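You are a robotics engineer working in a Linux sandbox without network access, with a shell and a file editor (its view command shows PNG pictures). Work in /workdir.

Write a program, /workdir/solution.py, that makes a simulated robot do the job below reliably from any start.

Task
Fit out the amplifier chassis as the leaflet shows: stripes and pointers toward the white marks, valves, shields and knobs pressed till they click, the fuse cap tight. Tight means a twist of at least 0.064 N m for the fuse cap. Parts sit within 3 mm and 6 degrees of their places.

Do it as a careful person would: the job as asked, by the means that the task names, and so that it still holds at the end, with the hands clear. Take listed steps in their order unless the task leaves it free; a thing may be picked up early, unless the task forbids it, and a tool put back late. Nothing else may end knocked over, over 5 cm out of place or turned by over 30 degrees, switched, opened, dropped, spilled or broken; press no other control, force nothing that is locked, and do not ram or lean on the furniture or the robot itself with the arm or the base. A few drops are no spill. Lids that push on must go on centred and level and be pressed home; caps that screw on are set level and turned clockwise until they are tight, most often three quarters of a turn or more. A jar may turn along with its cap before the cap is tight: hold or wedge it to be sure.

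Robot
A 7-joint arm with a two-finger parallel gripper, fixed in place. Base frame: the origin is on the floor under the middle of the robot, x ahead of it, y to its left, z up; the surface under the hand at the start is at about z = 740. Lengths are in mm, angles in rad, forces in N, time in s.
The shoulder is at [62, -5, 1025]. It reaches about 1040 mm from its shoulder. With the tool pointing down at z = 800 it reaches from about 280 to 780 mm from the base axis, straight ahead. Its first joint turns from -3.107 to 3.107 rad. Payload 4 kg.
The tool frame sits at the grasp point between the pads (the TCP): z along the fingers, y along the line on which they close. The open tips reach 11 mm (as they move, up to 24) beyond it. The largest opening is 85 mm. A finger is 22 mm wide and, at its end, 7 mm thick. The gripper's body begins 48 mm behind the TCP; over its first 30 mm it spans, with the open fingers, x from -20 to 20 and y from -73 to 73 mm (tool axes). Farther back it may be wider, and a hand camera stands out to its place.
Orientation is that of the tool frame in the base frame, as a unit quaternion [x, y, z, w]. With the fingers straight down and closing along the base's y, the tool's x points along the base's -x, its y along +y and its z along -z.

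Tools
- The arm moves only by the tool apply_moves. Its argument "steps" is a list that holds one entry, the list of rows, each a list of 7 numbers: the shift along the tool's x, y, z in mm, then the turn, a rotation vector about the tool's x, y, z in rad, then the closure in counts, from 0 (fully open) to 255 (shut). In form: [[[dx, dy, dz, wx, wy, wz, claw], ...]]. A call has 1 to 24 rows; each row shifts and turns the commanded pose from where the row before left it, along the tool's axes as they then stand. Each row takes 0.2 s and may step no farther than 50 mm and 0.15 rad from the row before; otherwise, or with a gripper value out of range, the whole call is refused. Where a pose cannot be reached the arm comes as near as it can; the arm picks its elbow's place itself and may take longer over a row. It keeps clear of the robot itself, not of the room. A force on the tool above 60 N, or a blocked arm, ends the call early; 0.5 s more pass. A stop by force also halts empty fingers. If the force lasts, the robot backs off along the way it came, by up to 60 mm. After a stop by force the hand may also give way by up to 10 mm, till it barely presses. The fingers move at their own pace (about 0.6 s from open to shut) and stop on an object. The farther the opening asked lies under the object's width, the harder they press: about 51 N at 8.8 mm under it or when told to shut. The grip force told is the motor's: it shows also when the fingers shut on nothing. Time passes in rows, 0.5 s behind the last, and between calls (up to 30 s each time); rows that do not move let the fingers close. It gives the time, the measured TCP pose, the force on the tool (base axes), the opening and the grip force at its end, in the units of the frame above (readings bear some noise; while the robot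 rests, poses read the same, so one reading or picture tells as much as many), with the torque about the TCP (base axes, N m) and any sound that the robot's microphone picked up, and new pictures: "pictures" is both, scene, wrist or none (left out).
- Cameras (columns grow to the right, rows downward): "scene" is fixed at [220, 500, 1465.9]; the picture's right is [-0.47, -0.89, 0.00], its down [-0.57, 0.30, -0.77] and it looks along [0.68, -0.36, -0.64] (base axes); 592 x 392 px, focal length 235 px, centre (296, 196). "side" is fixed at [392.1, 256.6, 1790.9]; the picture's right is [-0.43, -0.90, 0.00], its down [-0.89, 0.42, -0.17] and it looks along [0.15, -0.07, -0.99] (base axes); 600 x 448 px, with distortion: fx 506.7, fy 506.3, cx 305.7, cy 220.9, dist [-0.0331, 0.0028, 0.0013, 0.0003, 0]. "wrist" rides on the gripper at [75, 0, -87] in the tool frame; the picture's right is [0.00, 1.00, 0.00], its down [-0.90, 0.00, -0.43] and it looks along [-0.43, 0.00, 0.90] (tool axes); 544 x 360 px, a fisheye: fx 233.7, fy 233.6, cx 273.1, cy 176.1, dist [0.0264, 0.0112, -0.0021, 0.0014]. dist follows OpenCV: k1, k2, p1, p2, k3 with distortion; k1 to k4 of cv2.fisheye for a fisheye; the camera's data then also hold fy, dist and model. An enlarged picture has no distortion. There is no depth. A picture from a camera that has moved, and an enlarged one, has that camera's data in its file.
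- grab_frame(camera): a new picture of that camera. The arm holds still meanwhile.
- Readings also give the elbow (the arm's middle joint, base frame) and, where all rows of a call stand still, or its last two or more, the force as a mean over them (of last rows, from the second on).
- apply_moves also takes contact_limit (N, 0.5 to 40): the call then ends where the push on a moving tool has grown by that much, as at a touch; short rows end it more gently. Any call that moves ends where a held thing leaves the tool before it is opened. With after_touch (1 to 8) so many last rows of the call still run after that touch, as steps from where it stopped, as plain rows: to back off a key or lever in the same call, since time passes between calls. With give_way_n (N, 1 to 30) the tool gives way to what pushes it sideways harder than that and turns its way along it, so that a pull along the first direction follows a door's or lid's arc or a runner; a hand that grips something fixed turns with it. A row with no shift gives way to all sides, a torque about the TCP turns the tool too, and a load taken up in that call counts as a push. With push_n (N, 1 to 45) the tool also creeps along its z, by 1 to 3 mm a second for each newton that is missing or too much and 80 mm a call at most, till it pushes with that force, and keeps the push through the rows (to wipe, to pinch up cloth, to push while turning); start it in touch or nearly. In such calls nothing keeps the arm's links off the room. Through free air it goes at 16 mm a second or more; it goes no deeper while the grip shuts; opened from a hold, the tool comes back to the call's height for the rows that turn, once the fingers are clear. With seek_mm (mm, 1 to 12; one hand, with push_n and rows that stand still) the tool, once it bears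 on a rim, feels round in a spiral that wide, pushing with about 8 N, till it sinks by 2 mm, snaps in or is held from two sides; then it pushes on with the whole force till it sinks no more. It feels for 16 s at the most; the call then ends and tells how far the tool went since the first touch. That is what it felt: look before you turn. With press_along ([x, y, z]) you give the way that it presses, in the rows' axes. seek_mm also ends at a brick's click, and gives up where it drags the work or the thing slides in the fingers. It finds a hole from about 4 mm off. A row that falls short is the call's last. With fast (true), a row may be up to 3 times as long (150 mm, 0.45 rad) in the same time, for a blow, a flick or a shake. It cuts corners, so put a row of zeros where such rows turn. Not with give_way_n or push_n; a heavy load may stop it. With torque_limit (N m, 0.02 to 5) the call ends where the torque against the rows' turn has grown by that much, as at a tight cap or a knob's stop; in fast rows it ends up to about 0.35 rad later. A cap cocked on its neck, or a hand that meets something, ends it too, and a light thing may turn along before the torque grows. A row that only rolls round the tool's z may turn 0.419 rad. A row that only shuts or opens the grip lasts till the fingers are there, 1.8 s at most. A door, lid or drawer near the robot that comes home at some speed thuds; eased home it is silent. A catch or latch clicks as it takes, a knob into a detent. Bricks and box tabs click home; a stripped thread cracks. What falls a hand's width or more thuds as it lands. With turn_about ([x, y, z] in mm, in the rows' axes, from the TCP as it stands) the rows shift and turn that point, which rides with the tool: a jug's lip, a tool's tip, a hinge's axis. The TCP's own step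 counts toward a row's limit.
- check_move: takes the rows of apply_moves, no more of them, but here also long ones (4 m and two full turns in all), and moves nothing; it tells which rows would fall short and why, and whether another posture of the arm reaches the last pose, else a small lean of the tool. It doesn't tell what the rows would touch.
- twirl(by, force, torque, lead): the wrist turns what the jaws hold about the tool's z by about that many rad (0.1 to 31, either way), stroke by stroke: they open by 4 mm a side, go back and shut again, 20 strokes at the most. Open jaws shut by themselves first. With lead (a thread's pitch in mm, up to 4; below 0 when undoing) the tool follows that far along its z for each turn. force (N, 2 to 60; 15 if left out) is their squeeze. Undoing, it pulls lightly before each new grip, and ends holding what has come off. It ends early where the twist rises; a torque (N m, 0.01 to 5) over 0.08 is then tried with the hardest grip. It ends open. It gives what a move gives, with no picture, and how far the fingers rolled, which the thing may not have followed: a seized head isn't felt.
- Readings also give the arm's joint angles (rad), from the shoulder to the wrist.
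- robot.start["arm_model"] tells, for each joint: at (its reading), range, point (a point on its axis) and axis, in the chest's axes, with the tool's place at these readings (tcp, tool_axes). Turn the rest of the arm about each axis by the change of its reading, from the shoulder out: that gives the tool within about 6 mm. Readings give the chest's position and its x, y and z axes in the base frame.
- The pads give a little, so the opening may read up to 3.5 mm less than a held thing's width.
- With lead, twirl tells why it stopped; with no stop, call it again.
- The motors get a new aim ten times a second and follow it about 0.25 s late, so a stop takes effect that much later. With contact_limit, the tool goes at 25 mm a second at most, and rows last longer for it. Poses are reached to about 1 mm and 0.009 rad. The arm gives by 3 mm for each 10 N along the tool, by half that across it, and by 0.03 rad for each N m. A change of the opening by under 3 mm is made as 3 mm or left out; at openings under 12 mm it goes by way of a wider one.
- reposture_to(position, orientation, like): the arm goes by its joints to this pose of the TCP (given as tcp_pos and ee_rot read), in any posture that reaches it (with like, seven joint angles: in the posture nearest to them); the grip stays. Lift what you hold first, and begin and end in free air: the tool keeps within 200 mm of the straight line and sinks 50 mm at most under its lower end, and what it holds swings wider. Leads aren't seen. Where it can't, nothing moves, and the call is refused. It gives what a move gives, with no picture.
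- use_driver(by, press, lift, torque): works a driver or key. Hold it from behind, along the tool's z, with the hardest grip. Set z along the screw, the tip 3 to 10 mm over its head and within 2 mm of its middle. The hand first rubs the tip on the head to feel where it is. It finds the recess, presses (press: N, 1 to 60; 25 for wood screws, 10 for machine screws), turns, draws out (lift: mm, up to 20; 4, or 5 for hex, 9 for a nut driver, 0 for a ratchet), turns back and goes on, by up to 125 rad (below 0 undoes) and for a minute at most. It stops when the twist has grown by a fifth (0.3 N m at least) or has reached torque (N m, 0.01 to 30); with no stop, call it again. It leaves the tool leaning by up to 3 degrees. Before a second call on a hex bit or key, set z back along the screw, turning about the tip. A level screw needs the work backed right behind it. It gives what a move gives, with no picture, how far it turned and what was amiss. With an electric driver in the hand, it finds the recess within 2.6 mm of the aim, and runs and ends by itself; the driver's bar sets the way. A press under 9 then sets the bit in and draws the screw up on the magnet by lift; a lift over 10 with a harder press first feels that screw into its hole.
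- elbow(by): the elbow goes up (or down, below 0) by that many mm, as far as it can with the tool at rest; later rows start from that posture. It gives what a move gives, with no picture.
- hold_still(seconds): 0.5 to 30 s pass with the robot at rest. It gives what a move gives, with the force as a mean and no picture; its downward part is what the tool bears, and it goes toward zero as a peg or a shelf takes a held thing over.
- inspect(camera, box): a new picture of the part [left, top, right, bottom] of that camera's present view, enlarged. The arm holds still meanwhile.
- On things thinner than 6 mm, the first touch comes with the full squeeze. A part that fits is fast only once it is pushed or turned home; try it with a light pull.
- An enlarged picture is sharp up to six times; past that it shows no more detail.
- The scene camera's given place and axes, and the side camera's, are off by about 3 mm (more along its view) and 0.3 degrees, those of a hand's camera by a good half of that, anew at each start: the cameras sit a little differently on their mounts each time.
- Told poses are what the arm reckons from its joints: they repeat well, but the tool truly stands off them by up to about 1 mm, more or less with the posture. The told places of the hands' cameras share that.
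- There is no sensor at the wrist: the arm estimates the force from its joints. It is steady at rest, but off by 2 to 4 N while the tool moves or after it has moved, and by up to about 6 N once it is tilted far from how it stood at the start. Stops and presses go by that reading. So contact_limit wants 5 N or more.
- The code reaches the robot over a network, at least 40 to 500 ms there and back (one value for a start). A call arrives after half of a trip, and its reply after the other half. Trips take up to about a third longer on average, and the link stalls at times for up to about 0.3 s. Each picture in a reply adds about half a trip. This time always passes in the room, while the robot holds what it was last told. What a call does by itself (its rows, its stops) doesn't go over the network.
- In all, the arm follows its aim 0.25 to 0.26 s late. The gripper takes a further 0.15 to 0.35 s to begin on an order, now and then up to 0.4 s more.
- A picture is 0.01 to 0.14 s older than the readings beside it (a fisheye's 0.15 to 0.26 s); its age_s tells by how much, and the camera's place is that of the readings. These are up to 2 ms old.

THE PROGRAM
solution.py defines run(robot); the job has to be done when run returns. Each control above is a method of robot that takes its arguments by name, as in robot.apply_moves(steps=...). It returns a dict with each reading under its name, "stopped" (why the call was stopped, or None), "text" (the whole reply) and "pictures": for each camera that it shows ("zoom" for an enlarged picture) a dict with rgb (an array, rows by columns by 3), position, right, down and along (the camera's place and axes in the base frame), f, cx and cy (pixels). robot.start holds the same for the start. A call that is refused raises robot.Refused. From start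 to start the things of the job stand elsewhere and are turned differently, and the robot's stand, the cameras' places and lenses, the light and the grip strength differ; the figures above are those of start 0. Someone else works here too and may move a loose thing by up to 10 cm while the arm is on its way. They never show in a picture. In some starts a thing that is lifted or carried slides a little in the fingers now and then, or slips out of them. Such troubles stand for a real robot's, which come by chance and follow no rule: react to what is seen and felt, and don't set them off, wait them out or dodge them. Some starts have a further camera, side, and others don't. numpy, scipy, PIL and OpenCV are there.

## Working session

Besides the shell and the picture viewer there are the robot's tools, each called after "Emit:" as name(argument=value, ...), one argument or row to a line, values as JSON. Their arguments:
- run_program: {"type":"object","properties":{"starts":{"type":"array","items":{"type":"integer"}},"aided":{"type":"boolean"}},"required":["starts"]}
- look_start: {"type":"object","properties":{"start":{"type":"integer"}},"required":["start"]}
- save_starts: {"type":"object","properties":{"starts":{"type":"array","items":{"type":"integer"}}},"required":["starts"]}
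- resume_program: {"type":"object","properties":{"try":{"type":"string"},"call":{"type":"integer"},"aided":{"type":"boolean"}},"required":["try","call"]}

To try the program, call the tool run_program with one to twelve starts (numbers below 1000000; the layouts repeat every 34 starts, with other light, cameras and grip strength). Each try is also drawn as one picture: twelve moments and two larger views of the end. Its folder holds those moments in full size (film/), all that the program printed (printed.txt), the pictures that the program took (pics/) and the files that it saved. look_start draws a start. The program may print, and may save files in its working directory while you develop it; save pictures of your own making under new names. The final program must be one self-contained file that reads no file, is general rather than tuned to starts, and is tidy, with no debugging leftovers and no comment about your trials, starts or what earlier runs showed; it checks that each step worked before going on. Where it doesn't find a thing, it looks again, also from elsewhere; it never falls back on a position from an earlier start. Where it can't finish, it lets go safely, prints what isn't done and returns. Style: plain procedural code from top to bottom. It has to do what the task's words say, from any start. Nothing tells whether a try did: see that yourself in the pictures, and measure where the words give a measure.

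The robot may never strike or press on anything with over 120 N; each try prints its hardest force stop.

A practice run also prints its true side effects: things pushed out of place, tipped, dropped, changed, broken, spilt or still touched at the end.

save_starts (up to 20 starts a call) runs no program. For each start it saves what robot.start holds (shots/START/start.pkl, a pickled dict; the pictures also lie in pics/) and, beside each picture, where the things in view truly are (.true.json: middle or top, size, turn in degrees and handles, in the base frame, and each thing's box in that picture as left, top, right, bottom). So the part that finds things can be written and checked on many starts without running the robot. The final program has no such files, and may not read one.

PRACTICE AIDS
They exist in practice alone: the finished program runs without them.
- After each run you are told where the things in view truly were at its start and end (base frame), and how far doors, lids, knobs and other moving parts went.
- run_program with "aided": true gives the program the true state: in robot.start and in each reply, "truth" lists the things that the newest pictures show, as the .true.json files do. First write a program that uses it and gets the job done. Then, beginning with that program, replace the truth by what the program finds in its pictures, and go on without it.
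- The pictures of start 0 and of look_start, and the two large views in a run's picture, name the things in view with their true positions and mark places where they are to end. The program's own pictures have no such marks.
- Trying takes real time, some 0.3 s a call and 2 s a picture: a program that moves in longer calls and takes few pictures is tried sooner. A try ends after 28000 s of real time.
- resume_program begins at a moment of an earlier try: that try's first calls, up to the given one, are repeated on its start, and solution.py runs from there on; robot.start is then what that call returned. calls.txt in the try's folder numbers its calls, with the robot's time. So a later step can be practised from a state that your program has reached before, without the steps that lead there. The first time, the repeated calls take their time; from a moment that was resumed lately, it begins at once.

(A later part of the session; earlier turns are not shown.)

View /workdir/runs/030_start273/film.png

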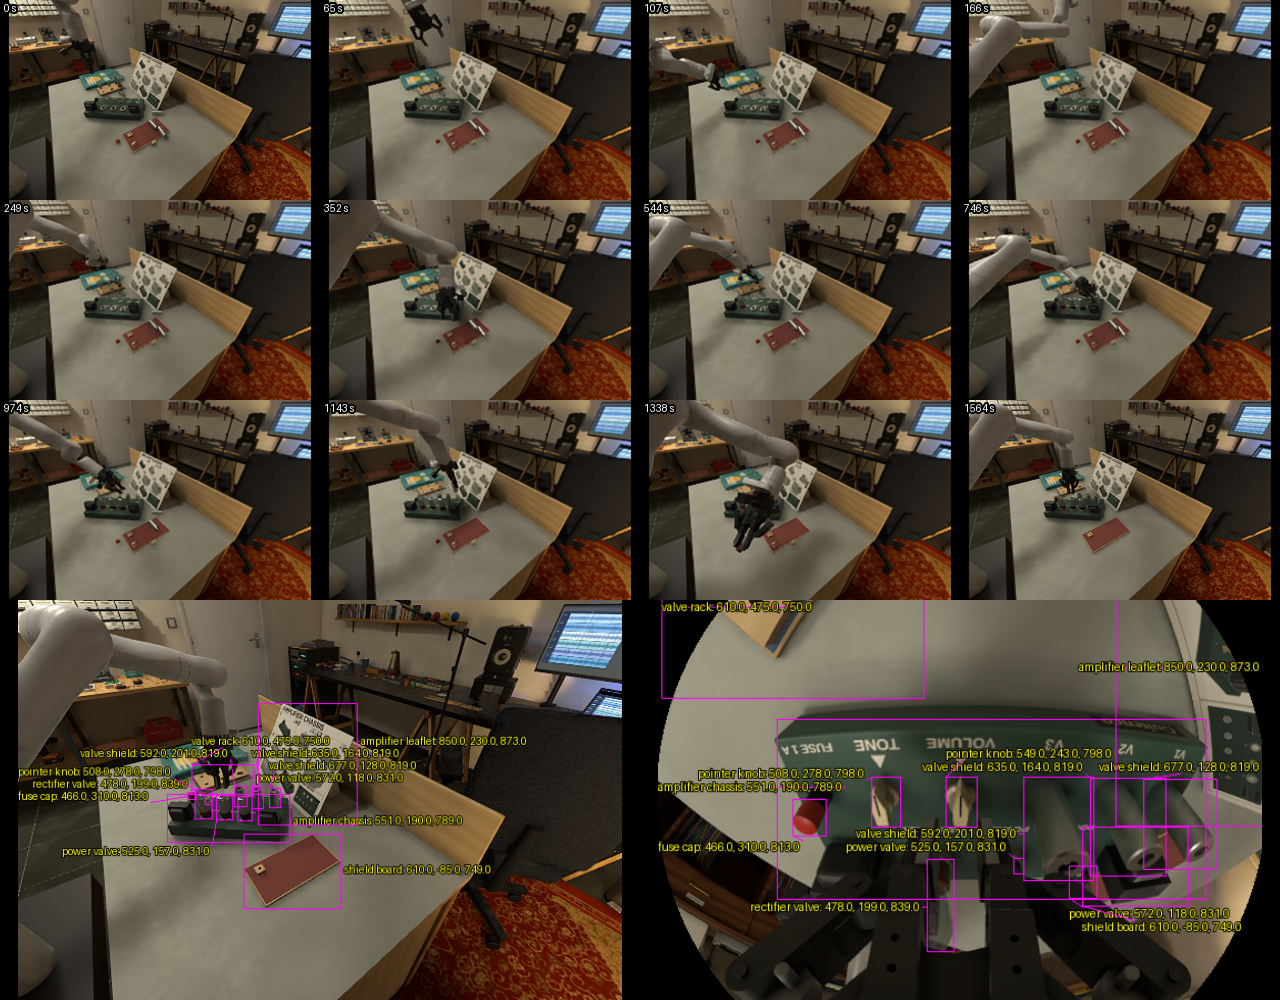

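```bash
cd /workdir && md5sum solution.py final_solution.py && wc -l solution.py && ls runs | tail -12
```

```text
3e9c01298faa594b249a64e44adcf241  solution.py
3e9c01298faa594b249a64e44adcf241  final_solution.py
2176 solution.py
029_start266
029_start267
029_start268
029_start269
030_start270
030_start271
030_start272
030_start273
030_start274
030_start275
030_start276
030_start277
```

Emit:
run_program(
  starts=[278,279,280,281,282,283,284,285],
  aided=false,
)

```text
start 278: the program ran to its end; ended at 2940 s after 1127 calls; force stops 0; side effects: none; picture: runs/031_start278/film.png
truly, at the start (base frame, mm): amplifier chassis middle [557.0, 187.0, 789.0], turned 128.0 degrees; power valve middle [610.0, 442.0, 793.0], turned -90.0 degrees; power valve middle [678.0, 508.0, 793.0], turned -90.0 degrees; rectifier valve middle [678.0, 442.0, 800.0], turned -90.0 degrees; preamp valve middle [610.0, 508.0, 783.0], turned -90.0 degrees; valve shield middle [726.0, -240.0, 754.0], turned 100.0 degrees; preamp valve middle [542.0, 508.0, 783.0], turned -90.0 degrees; valve shield middle [484.0, -69.0, 759.0], turned -180.0 degrees; preamp valve middle [542.0, 442.0, 783.0], turned -90.0 degrees; valve shield middle [707.0, -103.0, 761.0], turned -99.0 degrees; pointer knob middle [640.0, -183.0, 748.0], turned -71.0 degrees; pointer knob middle [600.0, -94.0, 758.0], turned 81.0 degrees; fuse cap middle [589.0, -35.0, 757.0], turned 29.0 degrees
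truly, at the end (base frame, mm): amplifier chassis middle [557.0, 187.0, 789.0], turned 128.0 degrees; power valve middle [564.0, 112.0, 831.0], turned 128.0 degrees; power valve middle [526.0, 160.0, 831.0], turned 128.0 degrees; rectifier valve middle [487.0, 209.0, 839.0], turned 128.0 degrees; preamp valve middle [599.0, 190.0, 818.0], turned 50.0 degrees; valve shield middle [634.0, 146.0, 819.0], turned -157.0 degrees; preamp valve middle [634.0, 146.0, 818.0], turned 46.0 degrees; valve shield middle [599.0, 190.0, 819.0], turned 142.0 degrees; preamp valve middle [669.0, 102.0, 818.0], turned 34.0 degrees; valve shield middle [669.0, 102.0, 819.0], turned -84.0 degrees; pointer knob middle [130.0, -165.0, 54.0], turned 131.0 degrees; pointer knob middle [531.0, 281.0, 798.0], turned 129.0 degrees; fuse cap middle [496.0, 321.0, 813.0], turned -115.0 degrees; shield board middle [610.0, -85.0, 749.0], turned -90.0 degrees
Trying again: the knob slipped out of the fingers.
Trying again: the knob slipped out of the fingers.
Trying again: the knob slipped out of the fingers.
Trying again: the hand cannot get at the knob.
Not done: the knob at (36, -35) on the chassis.

start 279: the program ran to its end; ended at 1392 s after 705 calls; force stops 0; side effects: none; picture: runs/031_start279/film.png
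truly, at the start (base frame, mm): amplifier chassis middle [573.0, 67.0, 789.0], turned -88.0 degrees; power valve middle [618.0, 281.0, 755.0], turned 114.0 degrees; power valve middle [678.0, 408.0, 793.0], turned -90.0 degrees; rectifier valve middle [678.0, 342.0, 800.0], turned -90.0 degrees; preamp valve middle [565.0, 294.0, 750.0], turned -173.0 degrees; valve shield middle [660.0, -164.0, 761.0], turned -61.0 degrees; preamp valve middle [542.0, 408.0, 783.0], turned -90.0 degrees; valve shield middle [833.0, -300.0, 754.0], turned -19.0 degrees; preamp valve middle [542.0, 342.0, 783.0], turned -90.0 degrees; valve shield middle [537.0, -264.0, 759.0], turned -90.0 degrees; pointer knob middle [584.0, -140.0, 758.0], turned -129.0 degrees; pointer knob middle [567.0, -201.0, 758.0], turned 68.0 degrees; fuse cap middle [522.0, -194.0, 757.0], turned -28.0 degrees; shield board middle [610.0, -185.0, 749.0], turned -90.0 degrees
truly, at the end (base frame, mm): amplifier chassis middle [573.0, 67.0, 789.0], turned -88.0 degrees; power valve middle [615.0, 70.0, 831.0], turned -88.0 degrees; power valve middle [613.0, 131.0, 831.0], turned -88.0 degrees; rectifier valve middle [617.0, 7.0, 839.0], turned -88.0 degrees; preamp valve middle [537.0, 90.0, 818.0], turned -129.0 degrees; valve shield middle [536.0, 146.0, 819.0], turned 91.0 degrees; preamp valve middle [534.0, 202.0, 818.0], turned -179.0 degrees; valve shield middle [537.0, 90.0, 819.0], turned -101.0 degrees; preamp valve middle [536.0, 146.0, 818.0], turned -104.0 degrees; valve shield middle [534.0, 202.0, 819.0], turned 134.0 degrees; pointer knob middle [536.0, 30.0, 798.0], turned -88.0 degrees; pointer knob middle [537.0, -24.0, 798.0], turned -89.0 degrees; fuse cap middle [542.0, -77.0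, 813.0], turned -111.0 degrees; shield board middle [610.0, -185.0, 749.0], turned -90.0 degrees; amplifier leaflet middle [831.0, 131.0, 873.0], turned -91.0 degrees; valve rack middle [610.0, 375.0, 750.0], turned -90.0 degrees
Trying again: the shield slipped out of the fingers.

start 280: the program ran to its end; ended at 1079 s after 584 calls; force stops 0; side effects: none; picture: runs/031_start280/film.png
truly, at the start (base frame, mm): amplifier chassis middle [573.0, 105.0, 789.0], turned -91.0 degrees; cartridge fuse middle [531.0, -148.0, 764.0], turned -94.0 degrees; power valve middle [610.0, 342.0, 793.0], turned -90.0 degrees; power valve middle [678.0, 408.0, 793.0], turned -90.0 degrees; rectifier valve middle [678.0, 342.0, 800.0], turned -90.0 degrees; preamp valve middle [610.0, 408.0, 783.0], turned -90.0 degrees; valve shield middle [682.0, -114.0, 759.0], turned 86.0 degrees; preamp valve middle [542.0, 408.0, 783.0], turned -90.0 degrees; valve shield middle [619.0, -109.0, 759.0], turned 86.0 degrees; preamp valve middle [542.0, 342.0, 783.0], turned -90.0 degrees; valve shield middle [703.0, -361.0, 754.0], turned 133.0 degrees; pointer knob middle [695.0, -169.0, 758.0], turned 39.0 degrees; pointer knob middle [706.0, -226.0, 758.0], turned 44.0 degrees; fuse cap middle [563.0, -122.0, 757.0], turned 180.0 degrees; valve rack middle [610.0, 375.0, 750.0], turned -90.0 degrees
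truly, at the end (base frame, mm): amplifier chassis middle [573.0, 105.0, 789.0], turned -91.0 degrees; cartridge fuse middle [534.0, -37.0, 802.0], turned -94.0 degrees; power valve middle [616.0, 167.0, 831.0], turned -91.0 degrees; power valve middle [614.0, 106.0, 831.0], turned -91.0 degrees; rectifier valve middle [614.0, 43.0, 839.0], turned -91.0 degrees; preamp valve middle [539.0, 130.0, 818.0], turned 73.0 degrees; valve shield middle [540.0, 186.0, 819.0], turned 160.0 degrees; preamp valve middle [540.0, 186.0, 818.0], turned 164.0 degrees; valve shield middle [541.0, 242.0, 819.0], turned 176.0 degrees; preamp valve middle [541.0, 242.0, 818.0], turned 85.0 degrees; valve shield middle [539.0, 130.0, 819.0], turned -107.0 degrees; pointer knob middle [532.0, 16.0, 798.0], turned -91.0 degrees; pointer knob middle [534.0, 70.0, 798.0], turned -91.0 degrees; fuse cap middle [535.0, -37.0, 813.0], turned -114.0 degrees; amplifier leaflet middle [847.0, 71.0, 873.0], turned -91.0 degrees; shield board middle [609.0, -187.0, 749.0], turned -94.0 degrees

start 281: the program ran to its end; ended at 1540 s after 741 calls; force stops 0; side effects: none; picture: runs/031_start281/film.png
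truly, at the start (base frame, mm): amplifier chassis middle [610.0, 195.0, 789.0], turned -90.0 degrees; power valve middle [617.0, 385.0, 756.0], turned -100.0 degrees; power valve middle [678.0, 508.0, 793.0], turned -90.0 degrees; rectifier valve middle [678.0, 442.0, 800.0], turned -90.0 degrees; preamp valve middle [610.0, 508.0, 783.0], turned -90.0 degrees; valve shield middle [729.0, -70.0, 760.0], turned 0.0 degrees; preamp valve middle [542.0, 508.0, 783.0], turned -90.0 degrees; valve shield middle [621.0, -22.0, 761.0], turned 99.0 degrees; preamp valve middle [542.0, 442.0, 783.0], turned -90.0 degrees; valve shield middle [596.0, -296.0, 754.0], turned 74.0 degrees; pointer knob middle [587.0, -109.0, 758.0], turned 111.0 degrees; pointer knob middle [572.0, -36.0, 758.0], turned -176.0 degrees; fuse cap middle [530.0, 2.0, 749.0], turned -6.0 degrees; shield board middle [610.0, -85.0, 749.0], turned -90.0 degrees
truly, at the end (base frame, mm): amplifier chassis middle [610.0, 195.0, 789.0], turned -90.0 degrees; power valve middle [651.0, 197.0, 831.0], turned -90.0 degrees; power valve middle [651.0, 258.0, 831.0], turned -90.0 degrees; rectifier valve middle [651.0, 134.0, 839.0], turned -90.0 degrees; preamp valve middle [575.0, 219.0, 818.0], turned 177.0 degrees; valve shield middle [575.0, 275.0, 819.0], turned 179.0 degrees; preamp valve middle [575.0, 330.0, 818.0], turned 173.0 degrees; valve shield middle [575.0, 219.0, 819.0], turned -121.0 degrees; preamp valve middle [575.0, 275.0, 818.0], turned 157.0 degrees; valve shield middle [575.0, 331.0, 819.0], turned -125.0 degrees; pointer knob middle [571.0, 105.0, 798.0], turned -90.0 degrees; pointer knob middle [571.0, 159.0, 798.0], turned -90.0 degrees; fuse cap middle [575.0, 52.0, 813.0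], turned -75.0 degrees; amplifier leaflet middle [848.0, 261.0, 873.0], turned -85.0 degrees; shield board middle [610.0, -85.0, 749.0], turned -90.0 degrees; valve rack middle [610.0, 475.0, 750.0], turned -90.0 degrees
Trying again: the knob is no longer where it was.

start 282: the program ran to its end; ended at 1468 s after 819 calls; force stops 0; side effects: none; picture: runs/031_start282/film.png
truly, at the start (base frame, mm): amplifier chassis middle [509.0, -487.0, 789.0], turned -23.0 degrees; cartridge fuse middle [723.0, -296.0, 764.0], turned 45.0 degrees; power valve middle [317.0, -588.0, 793.0], turned 45.0 degrees; power valve middle [222.0, -587.0, 793.0], turned 45.0 degrees; rectifier valve middle [269.0, -540.0, 800.0], turned 45.0 degrees; preamp valve middle [270.0, -635.0, 783.0], turned 45.0 degrees; valve shield middle [662.0, -118.0, 761.0], turned 130.0 degrees; preamp valve middle [318.0, -683.0, 783.0], turned 45.0 degrees; valve shield middle [678.0, -169.0, 761.0], turned 115.0 degrees; preamp valve middle [365.0, -636.0, 783.0], turned 45.0 degrees; valve shield middle [771.0, -384.0, 754.0], turned 94.0 degrees; pointer knob middle [662.0, -295.0, 754.0], turned -42.0 degrees; pointer knob middle [731.0, -262.0, 758.0], turned -133.0 degrees; fuse cap middle [802.0, -288.0, 749.0], turned -137.0 degrees; shield board middle [689.0, -216.0, 749.0], turned 45.0 degrees; amplifier leaflet middle [280.0, -271.0, 873.0], turned 45.0 degrees
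truly, at the end (base frame, mm): amplifier chassis middle [509.0, -487.0, 789.0], turned -23.0 degrees; power valve middle [523.0, -447.0, 831.0], turned -23.0 degrees; power valve middle [467.0, -424.0, 831.0], turned -23.0 degrees; rectifier valve middle [582.0, -471.0, 839.0], turned -23.0 degrees; preamp valve middle [473.0, -510.0, 818.0], turned 150.0 degrees; valve shield middle [422.0, -488.0, 819.0], turned -145.0 degrees; preamp valve middle [422.0, -488.0, 818.0], turned 7.0 degrees; valve shield middle [370.0, -467.0, 819.0], turned -172.0 degrees; preamp valve middle [370.0, -467.0, 818.0], turned 21.0 degrees; valve shield middle [473.0, -510.0, 819.0], turned 6.0 degrees; pointer knob middle [528.0, -536.0, 798.0], turned -22.0 degrees; pointer knob middle [577.0, -557.0, 798.0], turned -22.0 degrees; fuse cap middle [628.0, -574.0, 813.0], turned -56.0 degrees; valve rack middle [293.0, -611.0, 750.0], turned 45.0 degrees; amplifier leaflet middle [280.0, -271.0, 873.0], turned 45.0 degrees; shield board middle [689.0, -216.0, 749.0], turned 45.0 degrees

start 283: the program ran to its end; ended at 1307 s after 681 calls; force stops 0; side effects: none; picture: runs/031_start283/film.png
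truly, at the start (base frame, mm): amplifier chassis middle [578.0, 176.0, 789.0], turned -93.0 degrees; power valve middle [536.0, 371.0, 755.0], turned -106.0 degrees; power valve middle [678.0, 508.0, 793.0], turned -90.0 degrees; rectifier valve middle [678.0, 442.0, 800.0], turned -90.0 degrees; preamp valve middle [658.0, 353.0, 750.0], turned 87.0 degrees; valve shield middle [701.0, -39.0, 761.0], turned 92.0 degrees; preamp valve middle [542.0, 508.0, 783.0], turned -90.0 degrees; valve shield middle [737.0, -255.0, 754.0], turned -53.0 degrees; preamp valve middle [600.0, 378.0, 750.0], turned 15.0 degrees; valve shield middle [591.0, -57.0, 761.0], turned 111.0 degrees; pointer knob middle [594.0, -110.0, 758.0], turned 83.0 degrees; pointer knob middle [505.0, -81.0, 758.0], turned -101.0 degrees; fuse cap middle [674.0, -91.0, 757.0], turned 52.0 degrees
truly, at the end (base frame, mm): amplifier chassis middle [578.0, 176.0, 789.0], turned -93.0 degrees; power valve middle [619.0, 176.0, 831.0], turned -93.0 degrees; power valve middle [624.0, 237.0, 831.0], turned -93.0 degrees; rectifier valve middle [616.0, 113.0, 839.0], turned -93.0 degrees; preamp valve middle [544.0, 201.0, 818.0], turned -34.0 degrees; valve shield middle [550.0, 314.0, 819.0], turned 175.0 degrees; preamp valve middle [547.0, 258.0, 818.0], turned 176.0 degrees; valve shield middle [544.0, 202.0, 819.0], turned 141.0 degrees; preamp valve middle [550.0, 314.0, 818.0], turned 150.0 degrees; valve shield middle [547.0, 258.0, 819.0], turned 87.0 degrees; pointer knob middle [535.0, 88.0, 798.0], turned -93.0 degrees; pointer knob middle [538.0, 142.0, 798.0], turned -92.0 degrees; fuse cap middle [536.0, 35.0, 813.0], turned -26.0 degrees; shield board middle [610.0, -85.0, 749.0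], turned -90.0 degrees; amplifier leaflet middle [868.0, 247.0, 873.0], turned -92.0 degrees; valve rack middle [610.0, 475.0, 750.0], turned -90.0 degrees

start 284: the program ran to its end; ended at 1546 s after 777 calls; force stops 0; side effects: none; picture: runs/031_start284/film.png
truly, at the start (base frame, mm): amplifier chassis middle [515.0, -462.0, 789.0], turned 132.0 degrees; power valve middle [317.0, -588.0, 793.0], turned 45.0 degrees; power valve middle [222.0, -587.0, 793.0], turned 45.0 degrees; rectifier valve middle [269.0, -540.0, 800.0], turned 45.0 degrees; preamp valve middle [369.0, -545.0, 750.0], turned 17.0 degrees; valve shield middle [610.0, -152.0, 761.0], turned 146.0 degrees; preamp valve middle [318.0, -683.0, 783.0], turned 45.0 degrees; valve shield middle [662.0, -94.0, 761.0], turned 45.0 degrees; preamp valve middle [365.0, -636.0, 783.0], turned 45.0 degrees; valve shield middle [621.0, -227.0, 761.0], turned -150.0 degrees; pointer knob middle [633.0, -293.0, 748.0], turned -145.0 degrees; pointer knob middle [737.0, -215.0, 758.0], turned 75.0 degrees; fuse cap middle [829.0, -260.0, 749.0], turned -28.0 degrees; amplifier leaflet middle [248.0, -300.0, 873.0], turned 45.0 degrees; valve rack middle [293.0, -612.0, 750.0], turned 45.0 degrees
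truly, at the end (base frame, mm): amplifier chassis middle [515.0, -462.0, 789.0], turned 132.0 degrees; power valve middle [526.0, -536.0, 831.0], turned 132.0 degrees; power valve middle [485.0, -491.0, 831.0], turned 132.0 degrees; rectifier valve middle [443.0, -444.0, 839.0], turned 132.0 degrees; preamp valve middle [631.0, -539.0, 818.0], turned -140.0 degrees; valve shield middle [631.0, -539.0, 819.0], turned 0.0 degrees; preamp valve middle [557.0, -456.0, 818.0], turned 180.0 degrees; valve shield middle [557.0, -456.0, 819.0], turned 96.0 degrees; preamp valve middle [594.0, -498.0, 818.0], turned 169.0 degrees; valve shield middle [594.0, -498.0, 819.0], turned 42.0 degrees; pointer knob middle [519.0, -409.0, 798.0], turned 131.0 degrees; pointer knob middle [483.0, -369.0, 798.0], turned 132.0 degrees; fuse cap middle [445.0, -332.0, 813.0], turned -89.0 degrees; amplifier leaflet middle [248.0, -300.0, 873.0], turned 45.0 degrees; valve rack middle [293.0, -612.0, 750.0], turned 45.0 degrees; shield board middle [689.0, -216.0, 749.0], turned 45.0 degrees

start 285: the program ran to its end; ended at 1470 s after 762 calls; force stops 0; side effects: none; picture: runs/031_start285/film.png
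truly, at the start (base frame, mm): amplifier chassis middle [548.0, 189.0, 789.0], turned -9.0 degrees; power valve middle [610.0, 442.0, 793.0], turned -90.0 degrees; power valve middle [678.0, 508.0, 793.0], turned -90.0 degrees; rectifier valve middle [678.0, 442.0, 800.0], turned -90.0 degrees; preamp valve middle [610.0, 346.0, 751.0], turned 90.0 degrees; valve shield middle [636.0, -110.0, 761.0], turned -82.0 degrees; preamp valve middle [542.0, 508.0, 783.0], turned -90.0 degrees; valve shield middle [703.0, -77.0, 761.0], turned 65.0 degrees; preamp valve middle [542.0, 442.0, 783.0], turned -90.0 degrees; valve shield middle [389.0, -136.0, 754.0], turned -167.0 degrees; pointer knob middle [604.0, 8.0, 748.0], turned -93.0 degrees; pointer knob middle [647.0, -22.0, 758.0], turned 151.0 degrees; fuse cap middle [571.0, -60.0, 757.0], turned 68.0 degrees; shield board middle [610.0, -85.0, 749.0], turned -90.0 degrees
truly, at the end (base frame, mm): amplifier chassis middle [548.0, 189.0, 789.0], turned -10.0 degrees; power valve middle [553.0, 231.0, 831.0], turned -10.0 degrees; power valve middle [493.0, 240.0, 831.0], turned -10.0 degrees; rectifier valve middle [616.0, 220.0, 839.0], turned -10.0 degrees; preamp valve middle [519.0, 158.0, 818.0], turned 131.0 degrees; valve shield middle [519.0, 158.0, 819.0], turned -26.0 degrees; preamp valve middle [464.0, 167.0, 818.0], turned -88.0 degrees; valve shield middle [464.0, 167.0, 819.0], turned -100.0 degrees; preamp valve middle [409.0, 176.0, 818.0], turned -95.0 degrees; valve shield middle [409.0, 177.0, 819.0], turned 143.0 degrees; pointer knob middle [578.0, 145.0, 798.0], turned -9.0 degrees; pointer knob middle [631.0, 136.0, 798.0], turned -10.0 degrees; fuse cap middle [684.0, 131.0, 813.0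], turned -153.0 degrees; shield board middle [610.0, -85.0, 749.0], turned -90.0 degrees; amplifier leaflet middle [860.0, 326.0, 873.0], turned -88.0 degrees; valve rack middle [610.0, 475.0, 750.0], turned -90.0 degrees
Trying again: the knob is no longer where it was.
```

View /workdir/runs/031_start278/film.png

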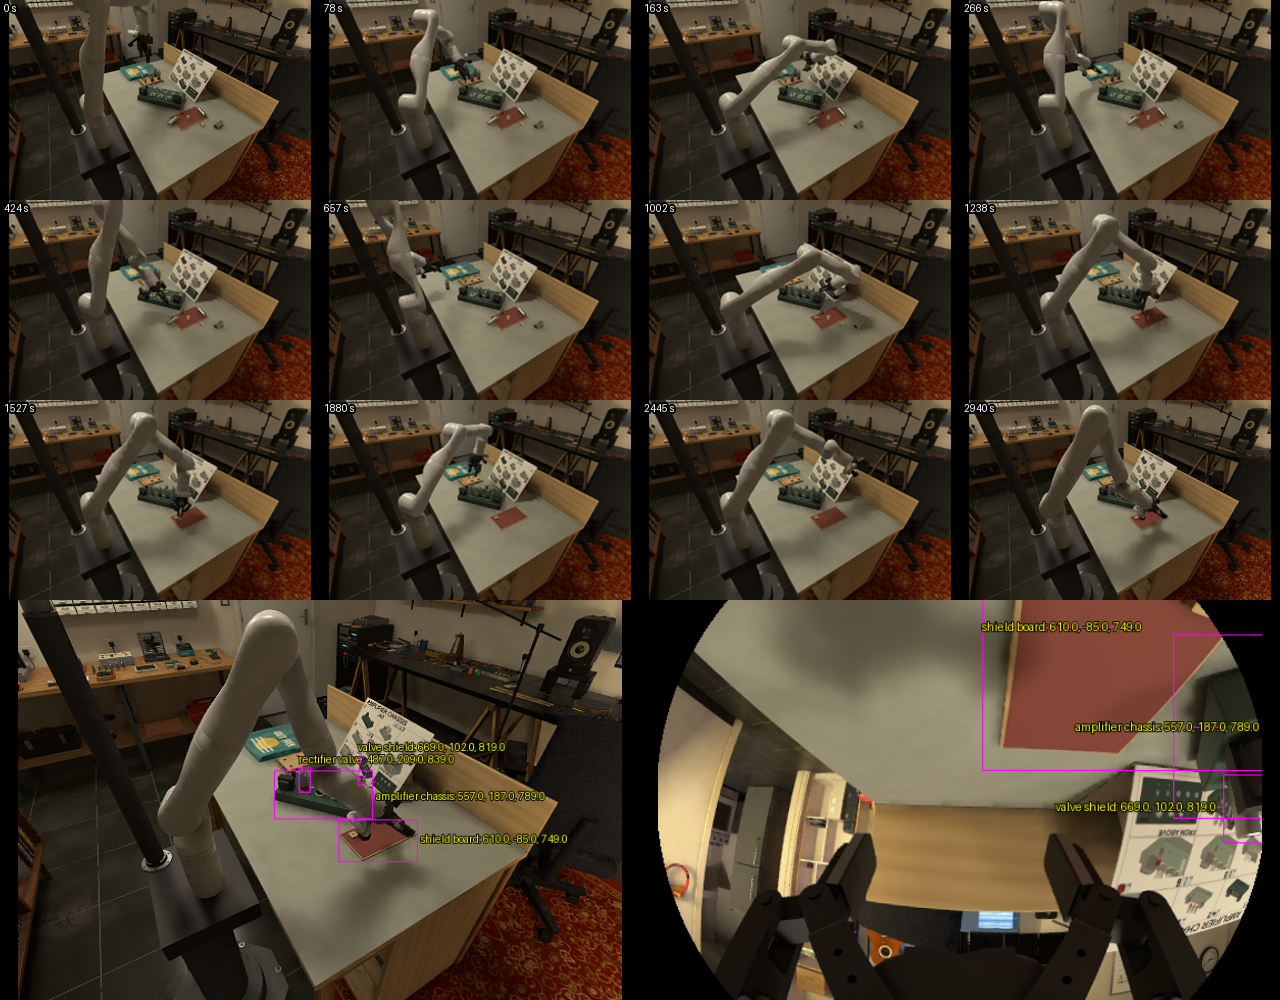

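```bash
cd /workdir && ls runs/031_start278 && cat runs/031_start278/printed.txt && wc -l runs/031_start278/calls.txt && ls runs/031_start278/pics | wc -l && head -30 runs/031_start278/calls.txt
```

```text
calls.txt
film
film.png
pics
printed.txt
solution.py
Trying again: the knob slipped out of the fingers.
Trying again: the knob slipped out of the fingers.
Trying again: the knob slipped out of the fingers.
Trying again: the hand cannot get at the knob.
Not done: the knob at (36, -35) on the chassis.
1117 runs/031_start278/calls.txt
630
1 2.1 s apply_moves
2 9.3 s reposture_to
3 9.8 s inspect
4 12.6 s reposture_to
5 13.0 s inspect
6 17.0 s reposture_to
7 17.4 s inspect
8 20.6 s reposture_to
9 21.1 s inspect
10 38.7 s reposture_to
11 39.2 s inspect
12 40.1 s inspect
13 40.8 s inspect
14 44.1 s reposture_to
15 44.6 s inspect
16 47.8 s reposture_to
17 48.3 s inspect
18 56.6 s reposture_to
19 64.4 s reposture_to
20 64.8 s inspect
21 65.7 s inspect
22 66.4 s inspect
23 68.7 s reposture_to
24 69.2 s inspect
25 72.3 s reposture_to
26 72.8 s inspect
27 75.6 s reposture_to
28 76.0 s inspect
29 77.0 s inspect
30 77.7 s inspect
```

```bash
cd /workdir; wc -l src/*.py
```

```text
    83 src/a_head.py
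   123 src/b_shapes.py
   180 src/b_views.py
   125 src/c_arm.py
   195 src/d_moves.py
    69 src/e_camera.py
   236 src/f_fit.py
   483 src/g_find.py
   253 src/h_plan.py
   465 src/i_work.py
  2212 total
```

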